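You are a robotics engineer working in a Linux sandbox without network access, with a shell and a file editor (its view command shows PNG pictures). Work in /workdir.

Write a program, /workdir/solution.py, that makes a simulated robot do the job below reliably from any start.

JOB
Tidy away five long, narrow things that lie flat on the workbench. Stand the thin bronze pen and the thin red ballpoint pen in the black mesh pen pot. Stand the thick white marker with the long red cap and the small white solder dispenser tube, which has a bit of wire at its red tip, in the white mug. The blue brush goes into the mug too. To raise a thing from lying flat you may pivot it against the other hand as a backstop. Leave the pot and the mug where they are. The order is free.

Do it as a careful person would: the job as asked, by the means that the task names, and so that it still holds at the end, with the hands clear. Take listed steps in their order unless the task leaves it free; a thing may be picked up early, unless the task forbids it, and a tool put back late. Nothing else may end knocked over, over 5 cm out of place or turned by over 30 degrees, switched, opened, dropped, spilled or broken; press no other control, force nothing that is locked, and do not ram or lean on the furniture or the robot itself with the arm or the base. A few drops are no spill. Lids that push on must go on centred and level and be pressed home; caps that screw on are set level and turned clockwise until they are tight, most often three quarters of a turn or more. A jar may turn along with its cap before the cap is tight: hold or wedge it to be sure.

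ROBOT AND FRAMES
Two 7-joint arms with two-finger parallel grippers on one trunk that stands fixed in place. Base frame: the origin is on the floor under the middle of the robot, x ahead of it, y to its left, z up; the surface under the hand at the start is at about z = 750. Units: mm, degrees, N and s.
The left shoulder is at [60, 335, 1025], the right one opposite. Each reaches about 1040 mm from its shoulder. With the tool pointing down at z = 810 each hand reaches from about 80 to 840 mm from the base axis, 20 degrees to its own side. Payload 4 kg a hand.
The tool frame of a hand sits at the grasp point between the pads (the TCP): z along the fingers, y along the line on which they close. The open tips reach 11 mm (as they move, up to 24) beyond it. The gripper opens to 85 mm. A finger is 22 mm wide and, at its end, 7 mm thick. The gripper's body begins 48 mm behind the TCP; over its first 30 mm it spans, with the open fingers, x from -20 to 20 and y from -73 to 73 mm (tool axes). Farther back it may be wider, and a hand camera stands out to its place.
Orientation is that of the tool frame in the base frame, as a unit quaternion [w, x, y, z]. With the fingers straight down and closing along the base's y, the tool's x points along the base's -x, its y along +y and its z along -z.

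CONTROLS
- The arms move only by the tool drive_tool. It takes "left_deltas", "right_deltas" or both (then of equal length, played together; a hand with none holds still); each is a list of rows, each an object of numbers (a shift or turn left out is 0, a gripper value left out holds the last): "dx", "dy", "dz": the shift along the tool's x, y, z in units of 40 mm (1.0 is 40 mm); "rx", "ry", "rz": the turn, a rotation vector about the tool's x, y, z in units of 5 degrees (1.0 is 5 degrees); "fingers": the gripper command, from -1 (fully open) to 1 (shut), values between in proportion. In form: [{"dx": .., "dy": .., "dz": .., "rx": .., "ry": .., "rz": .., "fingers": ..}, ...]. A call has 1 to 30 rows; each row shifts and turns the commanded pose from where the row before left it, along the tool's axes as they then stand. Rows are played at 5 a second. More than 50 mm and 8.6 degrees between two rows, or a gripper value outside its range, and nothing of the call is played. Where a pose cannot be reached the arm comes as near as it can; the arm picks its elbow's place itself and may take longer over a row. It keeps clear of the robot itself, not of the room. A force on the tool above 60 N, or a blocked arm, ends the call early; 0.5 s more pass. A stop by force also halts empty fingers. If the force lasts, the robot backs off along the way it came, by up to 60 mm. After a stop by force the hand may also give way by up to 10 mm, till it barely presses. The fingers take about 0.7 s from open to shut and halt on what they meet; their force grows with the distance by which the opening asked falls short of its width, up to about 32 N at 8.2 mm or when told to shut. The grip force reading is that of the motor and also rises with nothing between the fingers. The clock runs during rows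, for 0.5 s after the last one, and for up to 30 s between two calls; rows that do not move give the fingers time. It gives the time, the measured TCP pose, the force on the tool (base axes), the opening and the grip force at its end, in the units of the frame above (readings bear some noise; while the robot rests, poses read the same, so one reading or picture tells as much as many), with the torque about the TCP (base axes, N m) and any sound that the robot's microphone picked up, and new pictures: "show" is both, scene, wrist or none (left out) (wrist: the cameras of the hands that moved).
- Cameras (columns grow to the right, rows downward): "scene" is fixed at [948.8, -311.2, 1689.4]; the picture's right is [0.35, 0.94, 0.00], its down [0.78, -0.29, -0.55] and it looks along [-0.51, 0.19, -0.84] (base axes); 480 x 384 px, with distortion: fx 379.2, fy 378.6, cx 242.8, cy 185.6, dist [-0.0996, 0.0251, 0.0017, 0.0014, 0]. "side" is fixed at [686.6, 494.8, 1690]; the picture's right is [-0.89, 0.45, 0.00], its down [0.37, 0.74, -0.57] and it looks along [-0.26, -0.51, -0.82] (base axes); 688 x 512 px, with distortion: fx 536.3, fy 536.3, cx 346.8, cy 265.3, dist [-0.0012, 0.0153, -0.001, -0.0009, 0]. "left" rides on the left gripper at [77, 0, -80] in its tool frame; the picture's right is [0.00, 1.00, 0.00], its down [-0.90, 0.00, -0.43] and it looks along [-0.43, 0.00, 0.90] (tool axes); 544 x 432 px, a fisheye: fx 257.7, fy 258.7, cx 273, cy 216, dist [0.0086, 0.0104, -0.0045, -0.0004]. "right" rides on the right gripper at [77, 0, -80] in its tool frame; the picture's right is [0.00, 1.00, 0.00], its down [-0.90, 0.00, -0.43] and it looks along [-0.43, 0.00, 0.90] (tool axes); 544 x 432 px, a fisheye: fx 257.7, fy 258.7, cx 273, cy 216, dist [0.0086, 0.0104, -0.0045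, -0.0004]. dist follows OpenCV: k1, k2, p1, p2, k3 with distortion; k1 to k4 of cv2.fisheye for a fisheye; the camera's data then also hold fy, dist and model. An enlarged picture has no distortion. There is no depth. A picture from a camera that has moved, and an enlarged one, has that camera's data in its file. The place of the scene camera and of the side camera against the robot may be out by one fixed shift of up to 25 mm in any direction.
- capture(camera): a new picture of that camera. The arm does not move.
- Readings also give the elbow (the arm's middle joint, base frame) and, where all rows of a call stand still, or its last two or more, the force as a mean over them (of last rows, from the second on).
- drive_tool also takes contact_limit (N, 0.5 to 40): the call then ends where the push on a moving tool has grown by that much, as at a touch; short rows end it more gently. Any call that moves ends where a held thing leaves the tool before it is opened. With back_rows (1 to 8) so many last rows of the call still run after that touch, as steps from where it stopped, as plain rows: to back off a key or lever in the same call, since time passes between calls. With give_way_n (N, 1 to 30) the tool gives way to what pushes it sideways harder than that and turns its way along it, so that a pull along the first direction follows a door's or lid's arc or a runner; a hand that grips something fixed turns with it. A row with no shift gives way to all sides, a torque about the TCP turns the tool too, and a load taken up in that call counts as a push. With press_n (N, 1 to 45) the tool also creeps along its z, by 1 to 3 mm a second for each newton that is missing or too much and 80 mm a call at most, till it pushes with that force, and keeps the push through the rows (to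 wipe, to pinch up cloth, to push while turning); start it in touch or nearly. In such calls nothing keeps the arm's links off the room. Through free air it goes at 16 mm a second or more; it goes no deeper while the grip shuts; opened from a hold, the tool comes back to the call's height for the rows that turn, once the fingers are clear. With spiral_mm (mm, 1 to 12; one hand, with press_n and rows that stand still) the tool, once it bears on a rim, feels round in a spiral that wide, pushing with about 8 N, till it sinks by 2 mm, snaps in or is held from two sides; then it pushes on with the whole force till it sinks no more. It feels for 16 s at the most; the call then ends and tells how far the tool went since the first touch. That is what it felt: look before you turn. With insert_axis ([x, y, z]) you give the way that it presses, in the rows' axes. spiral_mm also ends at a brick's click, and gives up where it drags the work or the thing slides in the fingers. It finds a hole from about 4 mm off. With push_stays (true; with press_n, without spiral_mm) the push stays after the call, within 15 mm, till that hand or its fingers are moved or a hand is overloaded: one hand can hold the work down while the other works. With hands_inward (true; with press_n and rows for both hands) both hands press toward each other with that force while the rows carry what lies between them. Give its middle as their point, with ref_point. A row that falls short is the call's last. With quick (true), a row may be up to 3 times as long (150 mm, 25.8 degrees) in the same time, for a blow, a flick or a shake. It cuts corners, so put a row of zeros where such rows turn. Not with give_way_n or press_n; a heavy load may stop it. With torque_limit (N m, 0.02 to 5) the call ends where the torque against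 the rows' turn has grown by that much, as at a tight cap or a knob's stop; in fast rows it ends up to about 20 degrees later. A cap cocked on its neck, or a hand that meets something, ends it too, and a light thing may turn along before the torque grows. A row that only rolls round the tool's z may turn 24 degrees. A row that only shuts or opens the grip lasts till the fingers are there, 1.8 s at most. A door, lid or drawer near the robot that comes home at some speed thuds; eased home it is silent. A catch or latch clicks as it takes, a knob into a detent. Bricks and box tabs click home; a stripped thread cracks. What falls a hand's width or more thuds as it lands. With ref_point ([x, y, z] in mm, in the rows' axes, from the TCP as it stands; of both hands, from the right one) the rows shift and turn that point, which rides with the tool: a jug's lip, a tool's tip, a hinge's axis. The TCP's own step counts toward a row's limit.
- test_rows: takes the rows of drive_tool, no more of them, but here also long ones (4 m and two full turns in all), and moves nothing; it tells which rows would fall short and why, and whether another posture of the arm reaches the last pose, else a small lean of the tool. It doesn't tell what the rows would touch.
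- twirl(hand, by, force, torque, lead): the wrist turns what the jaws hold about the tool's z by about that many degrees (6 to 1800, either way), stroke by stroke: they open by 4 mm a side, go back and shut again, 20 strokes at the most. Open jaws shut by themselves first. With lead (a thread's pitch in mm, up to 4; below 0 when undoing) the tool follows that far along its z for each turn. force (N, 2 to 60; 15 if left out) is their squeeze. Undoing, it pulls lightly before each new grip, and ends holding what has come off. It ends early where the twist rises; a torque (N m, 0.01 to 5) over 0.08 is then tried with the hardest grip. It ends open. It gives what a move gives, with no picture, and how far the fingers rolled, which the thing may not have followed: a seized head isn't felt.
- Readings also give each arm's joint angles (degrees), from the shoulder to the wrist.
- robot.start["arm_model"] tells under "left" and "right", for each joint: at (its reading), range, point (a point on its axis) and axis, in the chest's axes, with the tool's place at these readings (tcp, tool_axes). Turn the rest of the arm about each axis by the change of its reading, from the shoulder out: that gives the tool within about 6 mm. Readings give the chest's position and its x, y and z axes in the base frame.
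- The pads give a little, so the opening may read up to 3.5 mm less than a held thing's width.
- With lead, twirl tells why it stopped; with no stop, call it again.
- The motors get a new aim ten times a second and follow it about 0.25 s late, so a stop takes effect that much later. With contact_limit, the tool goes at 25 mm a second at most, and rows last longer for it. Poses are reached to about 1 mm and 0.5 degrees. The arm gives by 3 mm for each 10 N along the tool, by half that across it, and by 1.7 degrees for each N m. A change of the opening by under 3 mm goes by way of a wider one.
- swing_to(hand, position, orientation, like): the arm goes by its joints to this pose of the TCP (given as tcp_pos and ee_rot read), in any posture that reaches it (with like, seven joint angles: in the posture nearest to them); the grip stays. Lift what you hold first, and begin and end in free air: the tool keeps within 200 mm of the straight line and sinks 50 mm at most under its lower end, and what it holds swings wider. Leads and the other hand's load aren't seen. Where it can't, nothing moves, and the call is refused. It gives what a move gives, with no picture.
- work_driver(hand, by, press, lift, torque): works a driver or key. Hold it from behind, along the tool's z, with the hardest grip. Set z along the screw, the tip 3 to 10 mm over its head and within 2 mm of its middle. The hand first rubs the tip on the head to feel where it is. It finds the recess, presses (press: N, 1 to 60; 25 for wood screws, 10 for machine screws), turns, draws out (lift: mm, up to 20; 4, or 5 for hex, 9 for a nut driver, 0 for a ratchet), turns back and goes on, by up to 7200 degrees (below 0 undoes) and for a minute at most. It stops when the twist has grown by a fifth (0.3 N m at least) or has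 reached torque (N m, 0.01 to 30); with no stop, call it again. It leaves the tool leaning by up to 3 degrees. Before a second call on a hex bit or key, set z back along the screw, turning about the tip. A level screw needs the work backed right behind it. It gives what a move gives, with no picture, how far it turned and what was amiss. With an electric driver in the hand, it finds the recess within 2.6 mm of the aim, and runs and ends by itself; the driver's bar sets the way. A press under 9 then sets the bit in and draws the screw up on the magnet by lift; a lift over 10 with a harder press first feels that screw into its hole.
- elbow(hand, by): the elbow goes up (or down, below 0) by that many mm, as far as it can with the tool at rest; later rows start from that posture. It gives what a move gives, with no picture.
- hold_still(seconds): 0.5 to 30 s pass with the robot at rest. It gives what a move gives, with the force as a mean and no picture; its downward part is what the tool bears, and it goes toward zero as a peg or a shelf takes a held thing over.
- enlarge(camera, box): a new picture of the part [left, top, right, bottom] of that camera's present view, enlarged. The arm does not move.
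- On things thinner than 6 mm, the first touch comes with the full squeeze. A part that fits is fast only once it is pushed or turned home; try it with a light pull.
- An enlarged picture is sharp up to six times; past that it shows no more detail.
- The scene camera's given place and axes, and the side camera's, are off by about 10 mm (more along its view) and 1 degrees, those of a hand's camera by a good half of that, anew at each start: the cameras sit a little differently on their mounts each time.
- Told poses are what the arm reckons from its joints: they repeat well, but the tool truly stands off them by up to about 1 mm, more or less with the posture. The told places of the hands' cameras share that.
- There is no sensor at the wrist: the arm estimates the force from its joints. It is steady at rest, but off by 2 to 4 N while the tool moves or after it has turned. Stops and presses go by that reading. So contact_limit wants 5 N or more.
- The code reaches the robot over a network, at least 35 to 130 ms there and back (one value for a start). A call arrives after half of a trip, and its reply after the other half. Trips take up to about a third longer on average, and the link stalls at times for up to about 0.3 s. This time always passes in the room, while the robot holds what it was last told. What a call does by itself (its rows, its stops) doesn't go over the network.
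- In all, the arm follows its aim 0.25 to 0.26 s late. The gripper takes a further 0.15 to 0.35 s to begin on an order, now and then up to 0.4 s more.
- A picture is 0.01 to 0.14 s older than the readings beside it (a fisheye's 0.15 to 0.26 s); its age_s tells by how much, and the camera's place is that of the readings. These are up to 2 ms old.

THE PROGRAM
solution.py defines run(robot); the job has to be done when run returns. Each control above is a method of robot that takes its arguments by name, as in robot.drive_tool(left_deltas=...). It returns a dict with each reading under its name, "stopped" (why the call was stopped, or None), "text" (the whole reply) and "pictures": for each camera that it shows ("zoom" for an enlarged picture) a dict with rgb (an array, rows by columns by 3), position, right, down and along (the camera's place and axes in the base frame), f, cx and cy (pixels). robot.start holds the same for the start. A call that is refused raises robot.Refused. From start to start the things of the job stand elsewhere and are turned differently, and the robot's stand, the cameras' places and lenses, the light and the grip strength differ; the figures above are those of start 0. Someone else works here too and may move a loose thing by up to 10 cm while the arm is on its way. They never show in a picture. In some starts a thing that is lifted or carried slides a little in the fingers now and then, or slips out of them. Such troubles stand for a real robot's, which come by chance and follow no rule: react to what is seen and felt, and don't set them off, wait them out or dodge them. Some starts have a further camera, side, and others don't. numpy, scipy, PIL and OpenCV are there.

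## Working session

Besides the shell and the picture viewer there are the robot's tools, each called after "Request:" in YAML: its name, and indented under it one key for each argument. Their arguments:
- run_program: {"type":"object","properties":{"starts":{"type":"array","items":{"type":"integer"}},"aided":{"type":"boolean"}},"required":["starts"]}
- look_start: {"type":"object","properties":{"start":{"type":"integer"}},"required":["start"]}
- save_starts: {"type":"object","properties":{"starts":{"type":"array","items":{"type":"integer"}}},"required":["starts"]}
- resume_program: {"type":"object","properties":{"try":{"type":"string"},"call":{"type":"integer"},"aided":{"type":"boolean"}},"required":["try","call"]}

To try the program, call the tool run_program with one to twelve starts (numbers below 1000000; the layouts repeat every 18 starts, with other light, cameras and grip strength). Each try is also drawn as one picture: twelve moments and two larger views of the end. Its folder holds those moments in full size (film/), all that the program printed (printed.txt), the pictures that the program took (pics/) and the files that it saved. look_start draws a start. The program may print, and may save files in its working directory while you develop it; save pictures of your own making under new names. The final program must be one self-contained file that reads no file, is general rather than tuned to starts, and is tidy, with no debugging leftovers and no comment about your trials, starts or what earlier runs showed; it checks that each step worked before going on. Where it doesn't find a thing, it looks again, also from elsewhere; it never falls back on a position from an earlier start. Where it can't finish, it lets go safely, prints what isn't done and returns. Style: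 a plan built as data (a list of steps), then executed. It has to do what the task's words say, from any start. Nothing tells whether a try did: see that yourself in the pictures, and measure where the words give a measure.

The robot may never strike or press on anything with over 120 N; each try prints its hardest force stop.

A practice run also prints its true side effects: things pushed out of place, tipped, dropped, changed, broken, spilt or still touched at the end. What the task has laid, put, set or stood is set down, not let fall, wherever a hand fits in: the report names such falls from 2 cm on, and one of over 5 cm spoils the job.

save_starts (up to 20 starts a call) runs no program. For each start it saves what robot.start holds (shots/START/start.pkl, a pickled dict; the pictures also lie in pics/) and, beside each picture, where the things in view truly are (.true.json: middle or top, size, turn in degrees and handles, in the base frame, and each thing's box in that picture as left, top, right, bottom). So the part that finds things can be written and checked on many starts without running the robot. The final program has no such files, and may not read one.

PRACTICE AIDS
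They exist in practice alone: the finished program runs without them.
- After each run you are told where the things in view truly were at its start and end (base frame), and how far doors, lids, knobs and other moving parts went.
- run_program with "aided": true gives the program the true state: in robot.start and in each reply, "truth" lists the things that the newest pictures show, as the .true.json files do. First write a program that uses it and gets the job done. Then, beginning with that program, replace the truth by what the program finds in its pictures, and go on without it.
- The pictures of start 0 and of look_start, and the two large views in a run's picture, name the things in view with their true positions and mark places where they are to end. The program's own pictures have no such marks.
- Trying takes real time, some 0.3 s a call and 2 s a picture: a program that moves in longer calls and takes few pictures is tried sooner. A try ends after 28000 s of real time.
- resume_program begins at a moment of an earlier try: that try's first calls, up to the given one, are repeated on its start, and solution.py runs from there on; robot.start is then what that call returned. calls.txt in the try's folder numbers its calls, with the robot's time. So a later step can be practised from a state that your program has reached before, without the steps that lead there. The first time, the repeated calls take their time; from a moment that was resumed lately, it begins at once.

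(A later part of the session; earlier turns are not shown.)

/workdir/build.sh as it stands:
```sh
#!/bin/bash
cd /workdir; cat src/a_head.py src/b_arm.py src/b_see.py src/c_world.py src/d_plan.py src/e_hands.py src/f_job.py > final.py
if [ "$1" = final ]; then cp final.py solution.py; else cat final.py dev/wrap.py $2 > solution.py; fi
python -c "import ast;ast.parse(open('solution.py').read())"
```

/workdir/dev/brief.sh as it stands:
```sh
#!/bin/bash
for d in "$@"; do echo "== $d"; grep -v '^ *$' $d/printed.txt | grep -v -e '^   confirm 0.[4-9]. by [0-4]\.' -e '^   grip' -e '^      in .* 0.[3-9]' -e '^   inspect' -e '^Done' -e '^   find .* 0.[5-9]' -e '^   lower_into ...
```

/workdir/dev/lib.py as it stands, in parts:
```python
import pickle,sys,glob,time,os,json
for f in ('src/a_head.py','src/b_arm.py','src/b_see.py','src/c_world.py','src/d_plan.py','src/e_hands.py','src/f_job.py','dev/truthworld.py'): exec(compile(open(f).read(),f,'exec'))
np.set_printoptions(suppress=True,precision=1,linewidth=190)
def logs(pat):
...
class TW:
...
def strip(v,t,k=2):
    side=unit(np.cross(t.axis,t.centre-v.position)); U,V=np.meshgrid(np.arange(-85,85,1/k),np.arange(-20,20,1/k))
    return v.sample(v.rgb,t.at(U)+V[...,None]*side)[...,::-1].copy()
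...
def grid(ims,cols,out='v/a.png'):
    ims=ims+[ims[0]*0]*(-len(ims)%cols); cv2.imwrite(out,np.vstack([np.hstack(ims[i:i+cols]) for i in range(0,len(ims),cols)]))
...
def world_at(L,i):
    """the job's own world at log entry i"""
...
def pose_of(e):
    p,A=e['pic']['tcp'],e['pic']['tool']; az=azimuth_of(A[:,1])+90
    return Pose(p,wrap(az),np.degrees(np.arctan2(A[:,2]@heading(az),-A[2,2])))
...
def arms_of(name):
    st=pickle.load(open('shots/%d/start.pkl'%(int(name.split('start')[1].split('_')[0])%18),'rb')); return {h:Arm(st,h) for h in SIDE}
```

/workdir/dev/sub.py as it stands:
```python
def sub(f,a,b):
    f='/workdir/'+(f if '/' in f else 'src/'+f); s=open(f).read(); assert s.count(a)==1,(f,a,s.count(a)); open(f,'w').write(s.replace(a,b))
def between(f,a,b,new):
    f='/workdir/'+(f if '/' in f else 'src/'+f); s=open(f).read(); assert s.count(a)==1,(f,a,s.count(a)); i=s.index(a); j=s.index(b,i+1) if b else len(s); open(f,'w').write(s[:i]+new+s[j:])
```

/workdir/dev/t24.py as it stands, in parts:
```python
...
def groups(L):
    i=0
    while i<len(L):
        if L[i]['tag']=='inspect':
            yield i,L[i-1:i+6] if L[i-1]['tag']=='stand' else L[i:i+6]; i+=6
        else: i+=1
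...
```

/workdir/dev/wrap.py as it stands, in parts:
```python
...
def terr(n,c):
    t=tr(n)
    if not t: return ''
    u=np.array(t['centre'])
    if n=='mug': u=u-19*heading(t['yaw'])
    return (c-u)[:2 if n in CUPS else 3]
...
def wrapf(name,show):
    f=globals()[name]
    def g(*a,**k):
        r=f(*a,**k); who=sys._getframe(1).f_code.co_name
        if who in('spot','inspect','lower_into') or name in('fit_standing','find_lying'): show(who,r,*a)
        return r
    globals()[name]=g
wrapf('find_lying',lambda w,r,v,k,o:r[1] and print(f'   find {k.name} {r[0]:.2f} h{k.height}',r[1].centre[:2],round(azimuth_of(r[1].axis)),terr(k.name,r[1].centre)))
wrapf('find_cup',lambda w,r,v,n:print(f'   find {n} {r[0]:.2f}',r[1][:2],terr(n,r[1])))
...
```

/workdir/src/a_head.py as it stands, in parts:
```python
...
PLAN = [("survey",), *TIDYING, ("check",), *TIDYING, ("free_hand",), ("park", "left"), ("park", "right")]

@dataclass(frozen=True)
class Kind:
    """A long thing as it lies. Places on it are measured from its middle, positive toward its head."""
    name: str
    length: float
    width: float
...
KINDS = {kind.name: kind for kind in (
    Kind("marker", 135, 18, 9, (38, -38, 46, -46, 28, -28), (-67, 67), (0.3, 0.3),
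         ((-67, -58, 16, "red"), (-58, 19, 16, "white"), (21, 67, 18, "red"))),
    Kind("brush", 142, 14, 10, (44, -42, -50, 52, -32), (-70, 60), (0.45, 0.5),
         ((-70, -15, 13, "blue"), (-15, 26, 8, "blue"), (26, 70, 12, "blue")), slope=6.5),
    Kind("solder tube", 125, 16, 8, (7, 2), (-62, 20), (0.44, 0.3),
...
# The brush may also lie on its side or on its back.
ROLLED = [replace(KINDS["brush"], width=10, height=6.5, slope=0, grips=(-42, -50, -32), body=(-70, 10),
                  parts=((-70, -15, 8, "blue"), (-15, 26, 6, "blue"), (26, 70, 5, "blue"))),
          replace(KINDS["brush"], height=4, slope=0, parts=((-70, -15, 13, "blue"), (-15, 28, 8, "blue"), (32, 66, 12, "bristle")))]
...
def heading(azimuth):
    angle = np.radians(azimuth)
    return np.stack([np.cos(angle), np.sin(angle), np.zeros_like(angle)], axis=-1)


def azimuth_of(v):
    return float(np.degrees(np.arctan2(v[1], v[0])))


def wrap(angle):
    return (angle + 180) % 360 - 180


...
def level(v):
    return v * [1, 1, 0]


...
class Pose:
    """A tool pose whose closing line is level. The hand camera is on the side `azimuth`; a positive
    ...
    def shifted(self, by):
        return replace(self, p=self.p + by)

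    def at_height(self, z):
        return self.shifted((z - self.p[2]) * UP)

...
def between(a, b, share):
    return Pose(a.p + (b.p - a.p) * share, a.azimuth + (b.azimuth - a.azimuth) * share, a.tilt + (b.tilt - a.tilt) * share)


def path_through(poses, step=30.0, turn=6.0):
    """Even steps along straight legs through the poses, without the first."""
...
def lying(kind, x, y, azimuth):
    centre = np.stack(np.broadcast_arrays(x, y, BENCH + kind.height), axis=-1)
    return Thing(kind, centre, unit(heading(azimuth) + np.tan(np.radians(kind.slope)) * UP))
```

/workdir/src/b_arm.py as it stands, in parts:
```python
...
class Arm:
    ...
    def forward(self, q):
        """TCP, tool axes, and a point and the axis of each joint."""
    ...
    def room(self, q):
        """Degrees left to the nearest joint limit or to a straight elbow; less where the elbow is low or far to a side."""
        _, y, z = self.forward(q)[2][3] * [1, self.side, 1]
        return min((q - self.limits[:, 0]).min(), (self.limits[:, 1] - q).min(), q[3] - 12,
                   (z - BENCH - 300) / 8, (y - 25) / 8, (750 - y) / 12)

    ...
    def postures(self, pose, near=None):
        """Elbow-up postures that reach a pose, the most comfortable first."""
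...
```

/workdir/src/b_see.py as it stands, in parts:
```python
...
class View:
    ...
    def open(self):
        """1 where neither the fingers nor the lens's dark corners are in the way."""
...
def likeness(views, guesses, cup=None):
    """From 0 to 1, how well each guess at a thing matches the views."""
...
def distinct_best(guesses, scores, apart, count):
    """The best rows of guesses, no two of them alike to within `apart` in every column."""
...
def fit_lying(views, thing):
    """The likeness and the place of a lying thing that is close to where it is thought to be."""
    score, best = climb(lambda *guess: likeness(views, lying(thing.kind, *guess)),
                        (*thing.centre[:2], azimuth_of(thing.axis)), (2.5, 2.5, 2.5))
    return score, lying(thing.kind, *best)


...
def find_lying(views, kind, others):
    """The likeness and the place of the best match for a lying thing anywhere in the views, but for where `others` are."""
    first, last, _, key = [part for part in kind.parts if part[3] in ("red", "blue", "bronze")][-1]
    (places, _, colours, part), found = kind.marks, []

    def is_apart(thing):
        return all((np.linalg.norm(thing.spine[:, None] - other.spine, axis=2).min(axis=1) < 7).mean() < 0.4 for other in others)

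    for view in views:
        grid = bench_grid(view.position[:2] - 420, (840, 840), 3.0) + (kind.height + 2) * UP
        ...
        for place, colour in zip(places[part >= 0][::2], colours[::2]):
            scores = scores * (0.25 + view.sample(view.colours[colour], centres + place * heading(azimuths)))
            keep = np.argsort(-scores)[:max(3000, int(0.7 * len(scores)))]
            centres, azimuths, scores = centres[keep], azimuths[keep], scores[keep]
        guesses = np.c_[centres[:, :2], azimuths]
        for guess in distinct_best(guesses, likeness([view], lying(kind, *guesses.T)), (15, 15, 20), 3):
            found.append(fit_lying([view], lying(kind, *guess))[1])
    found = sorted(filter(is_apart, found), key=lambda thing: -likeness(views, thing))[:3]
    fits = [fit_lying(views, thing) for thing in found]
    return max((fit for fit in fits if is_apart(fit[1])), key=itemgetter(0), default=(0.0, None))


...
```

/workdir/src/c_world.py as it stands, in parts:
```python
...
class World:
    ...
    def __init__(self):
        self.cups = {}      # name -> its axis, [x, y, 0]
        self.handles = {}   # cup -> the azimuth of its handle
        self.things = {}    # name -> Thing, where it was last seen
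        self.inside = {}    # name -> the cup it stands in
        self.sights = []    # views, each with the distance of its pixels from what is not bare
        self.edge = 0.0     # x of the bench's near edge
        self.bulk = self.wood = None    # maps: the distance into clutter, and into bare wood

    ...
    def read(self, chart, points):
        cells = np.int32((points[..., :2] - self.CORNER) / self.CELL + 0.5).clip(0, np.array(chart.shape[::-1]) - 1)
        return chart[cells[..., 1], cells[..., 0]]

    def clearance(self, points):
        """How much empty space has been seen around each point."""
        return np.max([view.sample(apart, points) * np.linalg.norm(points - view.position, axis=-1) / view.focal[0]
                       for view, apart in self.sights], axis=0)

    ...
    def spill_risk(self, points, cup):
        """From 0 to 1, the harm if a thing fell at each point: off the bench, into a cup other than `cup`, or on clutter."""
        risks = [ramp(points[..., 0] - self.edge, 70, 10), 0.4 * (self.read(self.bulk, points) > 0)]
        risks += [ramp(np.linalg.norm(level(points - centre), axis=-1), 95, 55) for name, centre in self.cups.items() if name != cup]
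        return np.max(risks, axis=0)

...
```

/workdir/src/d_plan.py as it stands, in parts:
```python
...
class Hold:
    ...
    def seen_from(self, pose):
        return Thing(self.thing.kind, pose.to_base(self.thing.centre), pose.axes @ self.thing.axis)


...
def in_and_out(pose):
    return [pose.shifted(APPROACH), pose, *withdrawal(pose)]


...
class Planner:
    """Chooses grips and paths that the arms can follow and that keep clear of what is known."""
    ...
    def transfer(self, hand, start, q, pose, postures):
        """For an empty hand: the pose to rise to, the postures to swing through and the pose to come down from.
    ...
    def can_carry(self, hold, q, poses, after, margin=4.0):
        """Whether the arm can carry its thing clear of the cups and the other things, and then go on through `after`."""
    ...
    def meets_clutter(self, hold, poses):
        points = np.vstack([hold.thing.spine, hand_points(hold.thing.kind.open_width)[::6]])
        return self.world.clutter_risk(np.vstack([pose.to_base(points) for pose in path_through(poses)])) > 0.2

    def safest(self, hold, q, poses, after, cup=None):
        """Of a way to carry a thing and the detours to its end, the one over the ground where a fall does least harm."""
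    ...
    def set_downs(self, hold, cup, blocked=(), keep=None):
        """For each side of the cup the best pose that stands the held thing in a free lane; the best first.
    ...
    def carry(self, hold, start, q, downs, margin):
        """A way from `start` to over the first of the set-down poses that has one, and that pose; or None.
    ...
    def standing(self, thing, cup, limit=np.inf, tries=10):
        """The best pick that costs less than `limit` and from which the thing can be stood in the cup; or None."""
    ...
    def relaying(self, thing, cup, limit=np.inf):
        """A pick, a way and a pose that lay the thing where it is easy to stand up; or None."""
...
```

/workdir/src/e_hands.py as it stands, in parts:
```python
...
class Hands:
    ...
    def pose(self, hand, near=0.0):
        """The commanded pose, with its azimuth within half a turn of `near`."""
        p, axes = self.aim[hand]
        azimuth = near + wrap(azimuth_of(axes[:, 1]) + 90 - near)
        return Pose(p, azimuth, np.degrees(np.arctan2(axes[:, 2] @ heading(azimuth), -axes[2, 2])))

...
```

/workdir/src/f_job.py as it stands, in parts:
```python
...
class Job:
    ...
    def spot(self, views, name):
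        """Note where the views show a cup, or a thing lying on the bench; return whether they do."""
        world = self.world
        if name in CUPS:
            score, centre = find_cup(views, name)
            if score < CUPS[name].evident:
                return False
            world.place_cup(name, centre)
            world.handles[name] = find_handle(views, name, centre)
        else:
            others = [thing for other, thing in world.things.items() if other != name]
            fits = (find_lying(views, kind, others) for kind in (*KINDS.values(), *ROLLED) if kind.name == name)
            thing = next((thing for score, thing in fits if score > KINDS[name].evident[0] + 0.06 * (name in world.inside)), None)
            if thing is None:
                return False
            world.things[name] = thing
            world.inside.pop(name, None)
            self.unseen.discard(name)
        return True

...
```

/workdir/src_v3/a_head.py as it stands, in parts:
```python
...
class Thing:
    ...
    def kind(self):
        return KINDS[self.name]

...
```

View /workdir/v/a.png

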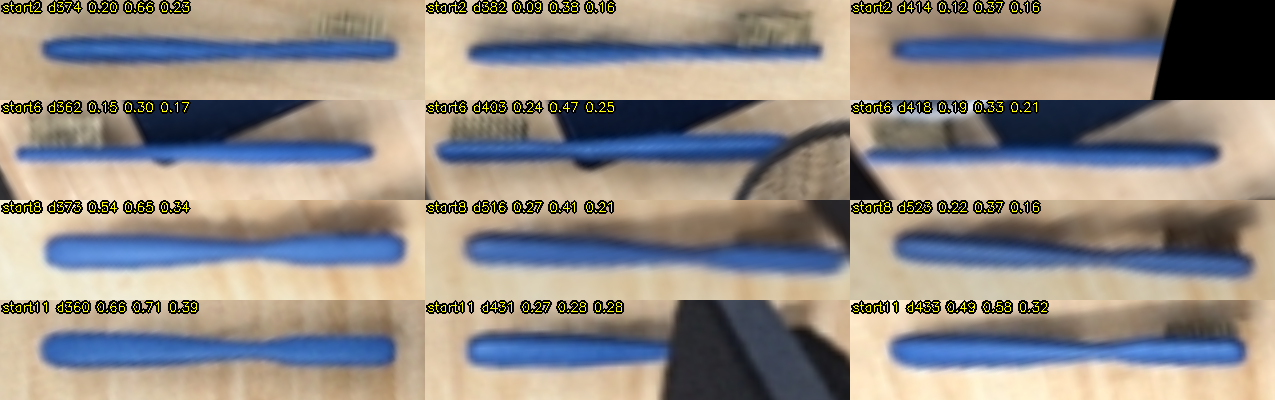

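```bash
cd /workdir; export OMP_NUM_THREADS=1; cat > /tmp/e.py <<'E'
exec(open('/workdir/dev/sub.py').read())
between('a_head.py','ROLLED = [','\n\n\n@dataclass(frozen=True)\nclass CupKind','''ROLLED = [replace(KINDS["brush"], width=10, height=6.5, slope=0, grips=(-42, 42), body=(-70, 70), evident=(0.45, 0.35),
                  parts=((-70, -15, 8, "blue"), (-15, 26, 6, "blue"), (26, 70, 5, "blue"))),
          replace(KINDS["brush"], height=4, slope=0, evident=(0.4, 0.3),
                  parts=((-70, -15, 13, "blue"), (-15, 28, 8, "blue"), (32, 66, 12, "bristle")))]''')
sub('b_see.py','"""The likeness and the place of the best match for a lying thing anywhere in the views, but for where `others` are."""','"""The likeness and the place of the best matches for a lying thing anywhere in the views, but for where `others` are."""')
sub('b_see.py','''[:3]
    fits = [fit_lying(views, thing) for thing in found]
    return max((fit for fit in fits if is_apart(fit[1])), key=itemgetter(0), default=(0.0, None))''','''[:6]
    fits = [fit_lying(views, thing) for thing in found]
    return sorted((fit for fit in fits if is_apart(fit[1])), key=itemgetter(0), reverse=True)''')
between('f_job.py','''            fits = (find_lying(views, kind, others)''','''            if thing is None:''','''            fits = (fit for kind in (*KINDS.values(), *ROLLED) if kind.name == name for fit in find_lying(views, kind, others))
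            thing = next((thing for score, thing in fits if score > world.evident(thing)), None)
''')
sub('c_world.py','''    def clearance(self, points):''','''    def evident(self, thing):
        """The likeness that a lying thing needs: more if it should be in a cup, less where the wood was bare before."""
        on_wood = self.wood is not None and (self.read(self.wood, thing.spine) > 0).mean() > 0.55
        return thing.kind.evident[0] * (1.15 if thing.name in self.inside else 0.72 if on_wood else 1)

    def clearance(self, points):''')
sub('dev/wrap.py',"wrapf('find_lying',lambda w,r,v,k,o:r[1] and print(f'   find {k.name} {r[0]:.2f} h{k.height}',r[1].centre[:2],round(azimuth_of(r[1].axis)),terr(k.name,r[1].centre)))","wrapf('find_lying',lambda w,R,v,k,o:[print(f'   find {k.name} {r[0]:.2f} h{k.height}',r[1].centre[:2],round(azimuth_of(r[1].axis)),terr(k.name,r[1].centre)) for r in R[:1]])")
E
python /tmp/e.py; cat dev/truthworld.py
cat > dev/t34.py <<'E'
exec(open('dev/lib.py').read())
# every re-survey: what would be accepted, and the best wrong match on formerly bare wood
for name,L in logs(sys.argv[1]):
    T=[j for j,e in enumerate(L) if e['tag']=='tour']; groups=[]
    for j in T:
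        if groups and groups[-1][-1]==j-1: groups[-1].append(j)
        else: groups.append([j])
    w=world_at(L,groups[0][-1]+1)
    for g in groups[1:][-int(sys.argv[2]):]:
        V=[L[j]['view'] for j in g[:6]]; tw=TW(sum((L[j]['truth'] for j in g[:6]),[])); out=[]
        for k in (*KINDS.values(),*ROLLED):
            others=[t for n,t in tw.things.items() if n!=k.name]; u=tw.things.get(k.name)
            F=find_lying(V,k,others); good=[s for s,t in F if u is not None and np.linalg.norm(t.centre-u.centre)<20]
            F2=find_lying(V,k,list(tw.things.values())); bad=[(s/w.evident(t),s,t) for s,t in F2]
            b=max(bad,key=itemgetter(0),default=None)
            out.append(f"{k.name[:5]} {max(good,default=0):.2f}/"+(f"{b[0]:.2f}"+(f"@{b[2].centre[:2].round()}" if b[0]>.85 else '') if b else '-'))
        print(name[4:],L[g[0]]['call'],*out,flush=True)
E
(timeout 570 python dev/t34.py 'runs/012_start[26]' 2 > o1.txt 2>&1 &  timeout 570 python dev/t34.py 'runs/01[12]_start1[27]' 2 > o2.txt 2>&1; wait); cat o1.txt o2.txt
```

```text
NAMES={"solder tube":"solder wire dispenser","marker":"marker pen","brush":"antistatic brush","red pen":"pen","bronze pen":"bronze pen","mug":"mug","pot":"pen pot"}
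def from_truth(world,T):
    T={t['name']:t for t in T}
    for n,tn in NAMES.items():
        t=T.get(tn)
        if t is None: continue
        c=np.array(t['centre'])
        if n=='mug': world.cups[n]=level(c-19*heading(t['yaw']))
        elif n=='pot': world.cups[n]=level(c)
        elif n not in world.inside and c[2]<775:
            az=t['yaw']+(90 if n in('solder tube','bronze pen') else 0)
            world.things[n]=lying(KINDS[n],c[0],c[1],az)
def load_truth(s):
    import glob,json
    T=[]
    for f in glob.glob(f'/workdir/shots/{s}/pics/*.true.json'): T+=json.load(open(f))['things']
    return T
start2 475 marke 0.00/0.53 brush 0.00/0.70 solde 0.00/0.59 red p 0.00/0.73 bronz 0.48/1.04@[728. 291.] brush 0.49/0.79 brush 0.00/0.83
start2 581 marke 0.00/0.48 brush 0.00/0.70 solde 0.00/0.58 red p 0.00/0.72 bronz 0.00/1.02@[ 783. -575.] brush 0.50/0.80 brush 0.00/0.80
start6 437 marke 0.00/0.50 brush 0.00/0.75 solde 0.00/0.65 red p 0.00/0.91@[ 532. -393.] bronz 0.64/1.00@[738. 293.] brush 0.00/0.73 brush 0.00/0.66
start6 546 marke 0.00/0.48 brush 0.00/0.77 solde 0.00/0.84 red p 0.00/0.79 bronz 0.00/0.94@[737. 293.] brush 0.00/0.71 brush 0.00/0.53
start17 303 marke 0.00/0.83 brush 0.00/0.67 solde 0.00/0.60 red p 0.00/0.89@[ 534. -444.] bronz 0.00/1.04@[ 785. -623.] brush 0.00/0.97@[ 408. -469.] brush 0.00/0.56
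start12 356 marke 0.00/0.67 brush 0.00/0.60 solde 0.41/0.66 red p 0.00/0.84 bronz 0.68/1.05@[774. 291.] brush 0.00/0.82 brush 0.00/0.53
start12 485 marke 0.00/0.64 brush 0.00/0.66 solde 0.57/0.78 red p 0.00/0.70 bronz 0.00/1.06@[768. 256.] brush 0.00/0.81 brush 0.00/0.53
```

```bash
cd /workdir; export OMP_NUM_THREADS=1; cat > /tmp/e.py <<'E'
exec(open('/workdir/dev/sub.py').read())
between('c_world.py','    def evident(self, thing):','    def clearance(self, points):','''    def is_evident(self, score, thing):
        """Whether a match for a lying thing counts. It takes more for a thing that should be in a cup,
        and less where the first views showed nothing like it."""
        new = self.first_views and likeness(self.first_views, thing) < score / 3
        return score > thing.kind.evident[0] * (1.15 if thing.name in self.inside else 0.7 if new else 1)

''')
sub('c_world.py','''        self.edge = 0.0 ''','''        self.first_views = []   # of the bench as it was at the start
        self.edge = 0.0 ''')
sub('c_world.py','''        self.sights = []
        for view, (wood''','''        self.sights, self.first_views = [], self.first_views or views
        for view, (wood''')
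sub('f_job.py','if score > world.evident(thing))','if world.is_evident(score, thing))')
sub('dev/t34.py',"bad=[(s/w.evident(t),s,t) for s,t in F2]","bad=[(s/(k.evident[0]*(.7 if likeness(w.first_views,t)<s/3 else 1)),s,t) for s,t in F2]")
sub('dev/t34.py',"    print(name[4:],L[g[0]]['call'],","    print(name[4:],L[g[0]]['call'],'brush' in tw.things and tw.things['brush'].centre[:2],")
E
python /tmp/e.py
(timeout 570 python dev/t34.py 'runs/012_start[26]' 3 > o1.txt 2>&1 &  timeout 570 python dev/t34.py 'runs/01[12]_start1[27]' 3 > o2.txt 2>&1; wait); cat o1.txt o2.txt
```

```text
start2 376 [498.  74.] marke 0.00/0.68 brush 0.00/0.70 solde 0.00/0.62 red p 0.47/0.70 bronz 0.49/0.76 brush 0.51/0.78 brush 0.00/0.85@[ 641. -185.]
start2 475 [498.  74.] marke 0.00/0.69 brush 0.00/0.70 solde 0.00/0.60 red p 0.00/0.73 bronz 0.48/0.76 brush 0.49/0.79 brush 0.00/0.83
start2 581 [498.  74.] marke 0.00/0.67 brush 0.00/0.70 solde 0.00/0.60 red p 0.00/0.72 bronz 0.00/0.76 brush 0.50/0.80 brush 0.00/0.80
start6 331 [407. -45.] marke 0.00/0.69 brush 0.00/0.79 solde 0.00/0.83 red p 0.44/0.85@[ 470. -528.] bronz 0.58/0.74 brush 0.33/0.71 brush 0.00/0.54
start6 437 [407. -45.] marke 0.00/0.71 brush 0.00/0.75 solde 0.00/0.65 red p 0.00/0.81 bronz 0.64/0.76 brush 0.00/0.73 brush 0.00/0.66
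start6 546 [407. -45.] marke 0.00/0.69 brush 0.00/0.77 solde 0.00/0.84 red p 0.00/0.79 bronz 0.00/0.76 brush 0.00/0.71 brush 0.00/0.53
start17 303 False marke 0.00/0.86@[ 372. -119.] brush 0.00/0.67 solde 0.00/0.60 red p 0.00/0.77 bronz 0.00/0.75 brush 0.00/0.70 brush 0.00/0.56
start12 256 False marke 0.00/0.68 brush 0.00/0.66 solde 0.47/0.67 red p 0.73/0.67 bronz 0.64/0.72 brush 0.00/0.59 brush 0.00/0.45
start12 356 False marke 0.00/0.54 brush 0.00/0.60 solde 0.41/0.66 red p 0.00/0.60 bronz 0.68/0.75 brush 0.00/0.59 brush 0.00/0.45
start12 485 False marke 0.00/0.66 brush 0.00/0.66 solde 0.57/0.78 red p 0.00/0.70 bronz 0.00/0.76 brush 0.00/0.58 brush 0.00/0.43
```

```bash
cd /workdir; export OMP_NUM_THREADS=1; cat > dev/t35.py <<'E'
exec(open('dev/lib.py').read())
name,L=next(logs('runs/012_start6')); ims=[]
first=[e['view'] for e in L if e['tag']=='tour'][:6]
for lo in (331,437,546):
    E=[e for e in L if e['tag']=='tour' and e['call']>=lo][:6]; V=[e['view'] for e in E]
    t=lying(ROLLED[0],407,-45,-155)
    s,t=fit_lying(V,fit_lying(V,t)[1]); print(lo,round(s,2),t.centre,azimuth_of(t.axis),[round(float(likeness([v],t)),2) for v in V],likeness(first,t))
    print([(round(s,2),t.centre[:2].round(),round(azimuth_of(t.axis))) for s,t in find_lying(V,ROLLED[0],[])])
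    for v in sorted(V,key=lambda v:np.linalg.norm(v.position-t.centre))[:3]: ims.append(strip(v,t,2.5))
grid(ims,3)
E
timeout 500 python dev/t35.py
```

```text
331 0.34 [408.  -39.6 756.5] -154.770966792 [0.29, 0.14, 0.2, 0.36, 0.08, 0.23] 0.011255886397976552
[(0.33, array([401., -43.]), 26), (0.32, array([ 609., -190.]), -119), (0.29, array([ 414., -412.]), 86), (0.29, array([ 414., -412.]), 86), (0.29, array([ 414., -411.]), -94), (0.28, array([ 538., -419.]), -93)]
437 0.35 [406.7 -40.7 756.5] -154.039 [0.31, 0.08, 0.23, 0.29, 0.17, 0.15] 0.014994494439716326
[(0.32, array([ 611., -187.]), -120), (0.28, array([ 538., -415.]), -93), (0.28, array([ 414., -418.]), 86), (0.28, array([ 414., -418.]), 86), (0.27, array([ 414., -412.]), -94), (0.27, array([ 538., -417.]), 86)]
546 0.33 [407.3 -39.9 756.5] -154.859624808 [0.36, 0.09, 0.3, 0.21, 0.15, 0.14] 0.012285484447154223
[(0.32, array([ 609., -189.]), -120), (0.32, array([ 607., -194.]), 61), (0.29, array([ 414., -418.]), 86), (0.29, array([ 415., -412.]), 86), (0.28, array([ 415., -409.]), -95), (0.28, array([ 538., -415.]), -93)]
```

View /workdir/v/a.png

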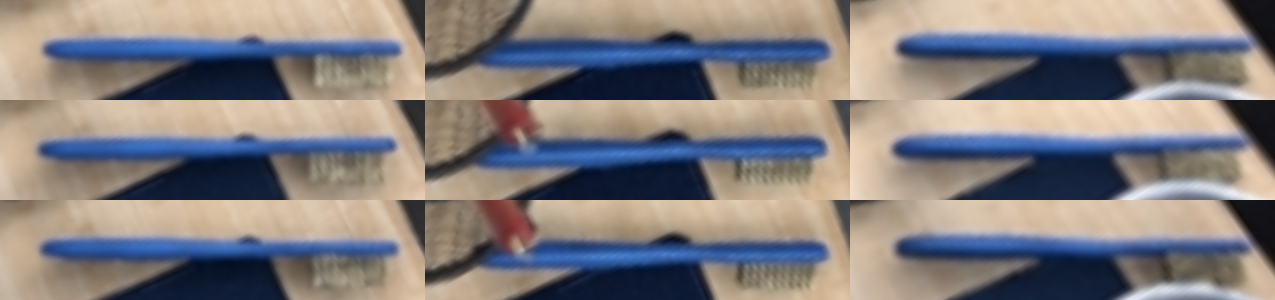

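```bash
cd /workdir; export OMP_NUM_THREADS=1; cat > /tmp/e.py <<'E'
exec(open('/workdir/dev/sub.py').read())
between('b_see.py','''        for guess in distinct_best(guesses, likeness([view], lying(kind, *guesses.T)), (15, 15, 20), 3):''','''    return sorted((fit for fit in fits''','''        for guess in distinct_best(guesses, likeness([view], lying(kind, *guesses.T)), (25, 25, 20), 5):
            thing = fit_lying([view], lying(kind, *guess))[1]
            found += [(*thing.centre[:2], azimuth_of(thing.axis))] * is_apart(thing)
    guesses = np.reshape(found, (-1, 3))
    guesses = distinct_best(guesses, likeness(views, lying(kind, *guesses.T)), (8, 8, 20), 8) if found else []
    fits = [fit_lying(views, lying(kind, *guess)) for guess in guesses]
''')
E
python /tmp/e.py; sed -i 's/^    for v in sorted.*//; s/^grid.*//' dev/t35.py; time timeout 500 python dev/t35.py
```

```text
331 0.34 [408.  -39.6 756.5] -154.770966792 [0.29, 0.14, 0.2, 0.36, 0.08, 0.23] 0.011255886397976552
[(0.34, array([397., -45.]), -155), (0.34, array([416., -35.]), -155), (0.32, array([ 609., -190.]), -119), (0.32, array([ 609., -190.]), -119), (0.29, array([ 475., -447.]), 177), (0.29, array([ 414., -412.]), 86), (0.29, array([ 414., -411.]), -94), (0.28, array([ 538., -419.]), -93)]
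437 0.35 [406.7 -40.7 756.5] -154.039 [0.31, 0.08, 0.23, 0.29, 0.17, 0.15] 0.014994494439716326
[(0.34, array([404., -41.]), -155), (0.33, array([ 609., -192.]), 60), (0.32, array([ 611., -187.]), -120), (0.29, array([ 473., -447.]), 175), (0.29, array([ 473., -447.]), 175), (0.28, array([ 538., -415.]), -93), (0.28, array([ 414., -418.]), 86), (0.27, array([ 538., -417.]), 86)]
546 0.33 [407.3 -39.9 756.5] -154.859624808 [0.36, 0.09, 0.3, 0.21, 0.15, 0.14] 0.012285484447154223
[(0.33, array([407., -40.]), -155), (0.33, array([416., -36.]), -155), (0.32, array([ 609., -189.]), -120), (0.32, array([ 607., -194.]), 61), (0.29, array([ 415., -412.]), 86), (0.28, array([ 415., -409.]), -95), (0.28, array([ 476., -446.]), 176), (0.28, array([ 538., -415.]), -93)]
real	0m12.693s
user	0m10.927s
sys	0m1.764s
```

```bash
cd /workdir; export OMP_NUM_THREADS=1; sed -i 's/evident=(0.45, 0.35)/evident=(0.43, 0.3)/' src/a_head.py; cat > dev/t22.py <<'E'
exec(open('dev/lib.py').read())
def attempt(name,L,i):
    e=L[i]; n=e['name']; cup=[c for st,*c in PLAN if c and c[0]==n][0][1]
    w=world_at(L,i); P=Planner(arms_of(name),w); return plan(name,w,P,n,cup)
def plan(name,w,P,n,cup):
    t0=time.time(); p=P.standing(w.things[n],cup); t1=time.time(); print(name[4:],n,w.things[n].centre[:2].round(),p and (p.hold.hand,p.hold.place,p.pose.tilt,round(p.cost)),round(t1-t0,1),end=' ')
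    if not p or p.cost>=30:
        r=P.relaying(w.things[n],cup,p.cost-10 if p else np.inf); t2=time.time()
        if r:
            s=r[0].hold.seen_from(r[2]); s=lying(s.kind,*s.centre[:2],azimuth_of(s.axis)); w.things[n]=s; p=P.standing(s,cup)
            print('| relay',r[0].hold.hand,r[0].pose.tilt,r[0].offset,round(r[0].cost),'to',s.centre[:2].round(),round(azimuth_of(s.axis)),[q.p.round() for q in r[1][1:-1]],round(t2-t1,1),'then',(p.hold.hand,p.hold.place,p.pose.tilt,round(p.cost)),end=' ')
        else: print('| no relay',round(t2-t1,1),end=' ')
    if p:
        t0=time.time(); downs=P.set_downs(p.hold,cup); poses,end=P.carry(p.hold,p.hover,p.posture,downs,4); t1=time.time(); way=P.safest(p.hold,p.posture,poses,in_and_out(end),cup)
        d=lambda W:min(np.linalg.norm(level(p.hold.seen_from(q).centre-c)) for q in path_through(W) for k,c in w.cups.items() if k!=cup)
        print('| carry',round(t1-t0,1),round(time.time()-t1,1),'other cup',round(d(poses)),'->',round(d(way)),end='')
    print(flush=True)
if __name__=='__main__' and len(sys.argv)>1:
  for name,L in logs(sys.argv[1]):
    seen=set()
    for i,e in enumerate(L):
      if e['tag']=='confirm' and e['name'] not in seen and e['name'] in sys.argv[2:]:
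        seen.add(e['name']); attempt(name,L,i)
E
(timeout 570 python dev/t22.py 'runs/011_start1[134]' "solder tube" marker brush "red pen" "bronze pen" > o1.txt 2>&1 &  timeout 570 python dev/t22.py 'runs/011_start1[679]' "solder tube" marker brush "red pen" "bronze pen" > o2.txt 2>&1; wait); cat o1.txt o2.txt
```

```text
start11 solder tube [497. 139.] None 1.8 | relay left 28 0 17 to [515. 150.] 135 [array([608., 247., 883.])] 1.7 then ('left', 7, 52, 0) | carry 0.4 0.1 other cup 2 -> 93
start11 marker [385. 257.] ('left', 38, 44, 3) 1.2 | carry 0.8 0.2 other cup 41 -> 50
start11 brush [527. 321.] None 0.2 | relay left 0 0 0 to [515. 325.] -90 [] 2.2 then ('left', 44, 52, 0) | carry 1.3 0.1 other cup 13 -> 95
start11 red pen [343.  15.] ('left', -36, 36, 22) 0.9 | carry 0.3 0.1 other cup 109 -> 139
start11 bronze pen [ 716. -427.] ('right', -32, 44, 61) 0.9 | relay right 14 0 6 to [765. -50.] -135 [array([ 796., -151.,  882.])] 3.6 then ('right', 32, 44, 12) | carry 0.9 0.1 other cup 103 -> 152
start13 solder tube [497. 140.] None 0.0 | relay left 0 0 2 to [440. 150.] 90 [array([421., 161., 820.])] 2.2 then ('left', 7, 52, 0) | carry 0.6 0.1 other cup 76 -> 105
start13 marker [382. 322.] ('left', 38, 52, 0) 0.4 | carry 0.4 0.1 other cup 92 -> 92
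start13 brush [560. 434.] ('left', -42, 44, 6) 0.6 | carry 0.5 0.2 other cup 36 -> 76
start13 red pen [393.  46.] None 0.2 | relay left 0 0 0 to [415. 100.] 90 [array([400.,  69., 820.])] 1.1 then ('left', 36, 52, 3) | carry 0.1 0.1 other cup 231 -> 231
start13 bronze pen [ 715. -426.] ('right', 32, 44, 46) 0.6 | relay right 0 0 7 to [440. 100.] -90 [array([ 637., -154.,  880.])] 3.9 then ('left', -32, 52, 3) | carry 0.6 0.5 other cup 250 -> 250
start14 solder tube [447. 139.] None 0.8 | relay left 0 0 10 to [492. 200.] 90 [] 1.9 then ('left', 7, 52, 0) | carry 0.5 0.2 other cup 62 -> 121
start14 marker [318. 317.] ('left', 38, 52, 0) 0.6 | carry 0.5 0.2 other cup 38 -> 113
start14 brush [426. 374.] ('left', -42, 52, 3) 0.9 | carry 0.7 0.3 other cup 56 -> 107
start14 red pen [366. 104.] ('left', 26, 44, 19) 0.7 | carry 0.4 0.2 other cup 141 -> 141
start14 bronze pen [ 664. -427.] ('right', -32, 44, 49) 1.1 | relay right 14 0 5 to [692. -50.] -135 [array([ 767., -263.,  882.])] 3.2 then ('right', 32, 52, 6) | carry 0.8 0.1 other cup 92 -> 97
start16 solder tube [497. 140.] None 0.0 | relay left 0 0 0 to [490. 150.] 90 [array([428.,  60., 820.])] 1.5 then ('left', 7, 52, 0) | carry 0.4 0.2 other cup 91 -> 118
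start16 marker [352. 220.] ('left', 38, 44, 3) 1.3 | carry 0.4 0.2 other cup 153 -> 117
start16 brush [548. 320.] ('left', 44, 44, 3) 0.8 | carry 0.6 0.1 other cup 110 -> 110
start16 red pen [377.  59.] ('left', -36, 52, 0) 0.2 | carry 0.1 0.1 other cup 165 -> 191
start16 bronze pen [ 716. -427.] ('right', 32, 44, 47) 0.9 | relay right 14 0 4 to [765. -50.] 45 [] 2.9 then ('right', -32, 44, 10) | carry 0.8 0.2 other cup 136 -> 188
start17 solder tube [497.  90.] None 0.0 | relay left 0 0 0 to [490. 150.] 90 [] 1.3 then ('left', 7, 52, 0) | carry 0.4 0.1 other cup 92 -> 131
start17 marker [382. 255.] ('left', 38, 52, 0) 0.5 | carry 0.4 0.1 other cup 139 -> 123
start17 brush [570. 401.] ('left', 44, 52, 0) 0.8 | carry 0.8 0.2 other cup 84 -> 123
start17 red pen [403.  20.] None 0.4 | relay left 0 0 0 to [415.  50.] 90 [array([447.,  13., 820.])] 1.2 then ('left', 36, 52, 3) | carry 0.1 0.1 other cup 166 -> 166
start17 bronze pen [ 714. -476.] ('right', 32, 44, 49) 1.1 | relay right 0 0 12 to [465.  50.] -90 [array([ 613., -214.,  945.])] 4.3 then ('left', -32, 52, 3) | carry 0.8 0.3 other cup 171 -> 173
start19 solder tube [497.  90.] None 1.2 | relay left 28 0 9 to [540. 100.] 90 [array([490., 226., 823.])] 2.5 then ('left', 7, 52, 0) | carry 0.4 0.2 other cup 38 -> 113
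start19 marker [378. 201.] ('left', 46, 44, 26) 0.6 | carry 0.2 0.2 other cup 20 -> 98
start19 brush [478. 234.] ('left', 44, 44, 3) 1.8 | carry 1.6 0.4 other cup 53 -> 101
start19 red pen [350. -25.] ('right', -36, 44, 3) 0.4 | carry 0.3 0.2 other cup 138 -> 132
start19 bronze pen [ 713. -477.] ('right', -32, 44, 55) 2.3 | relay right 0 0 12 to [565.  50.] -90 [array([ 739., -213.,  945.])] 5.5 then ('left', -32, 52, 3) | carry 0.9 0.1 other cup 120 -> 120
```

```bash
cd /workdir; export OMP_NUM_THREADS=1; cat > /tmp/e.py <<'E'
exec(open('/workdir/dev/sub.py').read())
between('d_plan.py','    def safest(self','    def set_downs','''    def safest(self, hold, q, poses, after, cup=None):
        """Of a way to carry a thing and the detours to its end, the one over the ground where a fall does least harm."""
        def harm(way):
            spines = np.array([hold.seen_from(pose).spine for pose in path_through(way)])
            return (0.02 + self.world.spill_risk(spines, cup).mean(axis=1)).sum() + 0.3 * (way is not poses)

        start, end, ways = poses[0], poses[-1], [poses]
        across, high = heading(azimuth_of(end.p - start.p) + 90), max(pose.p[2] for pose in poses)
        for share, side in product((0.45, 0.75), range(-180, 181, 45)):
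            stop = between(start, end, share).at_height(high).shifted(side * across)
            if stop.p[0] < max(start.p[0], end.p[0], self.world.edge + 330):
                ways += [[start, stop, end], [start, start.at_height(high), stop, end]]
        return next(way for way in sorted(ways, key=harm)
                    if way is poses or (not self.meets_clutter(hold, way) and self.can_carry(hold, q, way, after)))

''')
E
python /tmp/e.py; dev/brief.sh runs/012_start12 runs/012_start8 | grep -v '^   find' | cut -c1-150 | head -120
```

```text
== runs/012_start12
[47] call 24 TAKE solder tube left place -24 top 1 tilt 0 az 179 cost 0
[88] TESTDROP solder tube [544.9 150.1 803. ] 0
Trying again: the solder tube is not in the fingers
The step ('stand', 'solder tube', 'mug') broke off: there is no way to get at the solder tube
[132] call 65 TAKE marker left place 38 top 1 tilt 44 az 89 cost 3
[185] TESTDROP marker [570.4  23.8 975.4] -15
Trying again: the marker is not in the fingers
      in marker 0.00 lean 12 [  79.9 -110.2    9. ]
      in marker 0.00 lean 15 [  77.1 -105.1    8.3]
The step ('stand', 'marker', 'mug') broke off: the marker was not found
[307] call 149 TAKE brush left place 44 top 1 tilt 44 az 63 cost 3
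[339] TESTDROP brush [594.6 103.8 983. ] -11
Trying again: the brush is not in the fingers
      in brush 0.11 lean 25 [  19.3 -171.4    9.1]
      in brush 0.11 lean 32 [  25.3 -174.4    5.3]
The step ('stand', 'brush', 'mug') broke off: the brush was not found
[471] call 230 TAKE red pen right place -36 top -1 tilt 52 az 130 cost 3
[512] TESTDROP red pen [447.7  31.5 930.1] 24
Trying again: the red pen is not in the fingers
[606] call 298 TAKE red pen right place -36 top -1 tilt 44 az 134 cost 10
[675] call 336 TAKE bronze pen right place 14 top -1 tilt 14 az 47 cost 14
[714] TESTDROP bronze pen [ 764.8 -427.2  896.7] 14
Trying again: the bronze pen is not in the fingers
[808] call 398 TAKE bronze pen right place 14 top -1 tilt 14 az 31 cost 26
[865] call 416 TAKE bronze pen left place 32 top 1 tilt 52 az -90 cost 0
The step ('stand', 'solder tube', 'mug') broke off: there is no way to get at the solder tube
      in marker 0.00 lean 24 [  69.9 -104.9    6.6]
      in marker 0.00 lean 11 [  84.6 -100.8   11.4]
The step ('stand', 'marker', 'mug') broke off: the marker was not found
      in brush 0.10 lean 32 [  31.2 -157.1    3. ]
      in brush 0.11 lean 32 [  31.  -155.6    3.3]
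The step ('stand', 'brush', 'mug') broke off: the brush was not found
Not done: the marker is not put away.
Not done: the brush is not put away.
Not done: the solder tube is not put away.
END [1138] calls 555 cpu 241
== runs/012_start8
[89] call 45 TAKE solder tube left place -24 top 1 tilt 0 az 180 cost 0
[129] TESTDROP solder tube [534.6 172.9 803. ] 0
Trying again: the solder tube is not in the fingers
[226] call 110 TAKE solder tube left place 7 top 1 tilt 44 az -79 cost 3
   lower_into mug 0.45 [-1.5  1.7] [-0.1 -0.1]
[285] call 147 TAKE marker left place 38 top 1 tilt 52 az -138 cost 0
[323] TESTDROP marker [480.9  60.6 978.8] 1
Trying again: the marker is not in the fingers
      in marker 0.04 lean 12 [ -82.6 -149.7    7. ]
      in marker 0.04 lean 6 [ -72.3 -150.     8.2]
The step ('stand', 'marker', 'mug') broke off: the marker was not found
[441] call 226 TAKE brush left place -20 top 1 tilt 0 az -160 cost 0
[475] TESTDROP brush [543.4 451.6 805. ] 0
Trying again: the brush is not in the fingers
[584] call 293 TAKE brush left place -42 top -1 tilt 36 az 7 cost 25
Trying again: there is no way into the mug for the brush
The step ('stand', 'brush', 'mug') broke off: there is no clear way for the left hand
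The step ('stand', 'red pen', 'pot') broke off: there is no clear way for the left hand
The step ('stand', 'bronze pen', 'pot') broke off: there is no clear way for the left hand
The step ('check',) broke off: there is no clear way for the left hand
The step ('stand', 'solder tube', 'mug') broke off: there is no clear way for the left hand
The step ('stand', 'marker', 'mug') broke off: there is no clear way for the left hand
The step ('stand', 'brush', 'mug') broke off: there is no clear way for the left hand
The step ('stand', 'red pen', 'pot') broke off: there is no clear way for the left hand
The step ('stand', 'bronze pen', 'pot') broke off: there is no clear way for the left hand
The step ('park', 'left') broke off: there is no clear way for the left hand
Not done: the marker is not put away.
Not done: the brush is not put away.
Not done: the red pen is not put away.
Not done: the bronze pen is not put away.
END [624] calls 311 cpu 108
```

```bash
cd /workdir; export OMP_NUM_THREADS=1; cat > dev/t36.py <<'E'
sys_argv=None
import sys; sys.argv=sys.argv[:1]
exec(open('dev/t22.py').read())
name,L=next(logs('runs/012_start12'))
i=[i for i,e in enumerate(L) if e['tag']=='confirm' and e['name']=='marker'][0]
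w=world_at(L,i); print(w.cups,w.things['solder tube']); P=Planner(arms_of(name),w); plan(name,w,P,'solder tube','mug')
name,L=next(logs('runs/012_start8'))
for i,e in enumerate(L):
    if e['call']>290: print(i,e['tag'],e['call'],e['joints'],pose_of(e))
i=[i for i,e in enumerate(L) if e['tag']=='confirm' and e['call']>290][0]
w=world_at(L,i); P=Planner(arms_of(name),w); plan(name,w,P,'brush','mug')
arm=P.arms['left']; e=L[i]; print(arm.room(e['joints']),arm.forward(e['joints'])[2][3])
pose=Pose(np.array([280.0, 600, 1100]), -30, 0)
print(P.transfer('left',pose_of(e),e['joints'],pose,arm.postures(pose)))
E
timeout 500 python dev/t36.py; tail -22 runs/012_start8/calls.txt | cut -c1-200
```

```text
{'mug': array([632.6, -82.3,   0. ]), 'pot': array([575.1,  50.7,   0. ])} Thing(kind=Kind(name='solder tube', length=125, width=16, height=8, grips=(7, 2), body=(-62, 20), evident=(0.44, 0.3), parts=((-62, -24, 16, 'white'), (-24, 13, 16, 'white'), (13, 20, 11, 'red')), slope=0.0, stances=((8, 0), (14, 0), (14, 5), (14, 10))), centre=array([584. , 108.2, 758. ]), axis=array([1. , 0.3, 0. ]))
start12 solder tube [584. 108.] None 0.0 | relay left 28 -7 54 to [488. 125.] 90 [array([599., 311., 823.])] 1.9 then ('left', 7, 44, 11) | carry 1.0 0.1 other cup 40 -> 100
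71 tour 293 [ 24.   -2.1  -5.  113.8   5.9  54.  -22.1] Pose(p=array([ 380.2,  180.6, 1030.2]), azimuth=-9.828987093132326, tilt=np.float64(15.216212757826302))
72 confirm 298 [-62.5  31.4 -55.7 135.6 -57.  -22.1  73.4] Pose(p=array([488.8, 448. , 882.4]), azimuth=7.357998283131849, tilt=np.float64(35.81931031892618))
73 confirm 301 [-58.8  51.8 -55.8 138.5 -42.3 -42.8  66.2] Pose(p=array([492.8, 447.2, 804.8]), azimuth=7.393157125630978, tilt=np.float64(35.826423887621516))
74 lower_into 306 [-57.3  57.6 -53.3 138.7 -37.  -47.6  64.3] Pose(p=array([493.3, 447.5, 776.7]), azimuth=7.21632111031218, tilt=np.float64(35.70581127425874))
start8 brush [535. 453.] ('left', -42, 36, 25) 0.5 | carry 0.4 0.2 other cup 17 -> 103
9.400000000000006 [ 152.1  524.2 1386.5]
(Pose(p=array([ 421.1,  430.2, 1010. ]), azimuth=7.357998283131849, tilt=np.float64(35.81931031892618)), [array([ 0. ,  5. ,  0. , 85. ,  0. , 90. , 60.5]), array([-65. ,   5.5, -15.5,  91. ,   1.5,  83.7,  79.3])], Pose(p=array([ 280.,  600., 1100.]), azimuth=-30, tilt=0))
290 580.2 s capture
291 583.3 s swing_to
292 584.4 s hold_still
293 584.4 s capture
294 596.0 s drive_tool
295 599.6 s swing_to
296 602.3 s drive_tool
297 603.4 s hold_still
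298 603.5 s capture
299 607.5 s drive_tool
300 608.5 s hold_still
301 608.6 s capture
302 609.6 s drive_tool
303 611.2 s drive_tool
304 612.5 s drive_tool
305 613.6 s hold_still
306 613.6 s capture
307 615.0 s drive_tool
308 616.6 s drive_tool
309 621.4 s drive_tool
310 622.5 s drive_tool
311 623.7 s drive_tool
```

```bash
cd /workdir; ./build.sh dev
```

```text
(no output)
```

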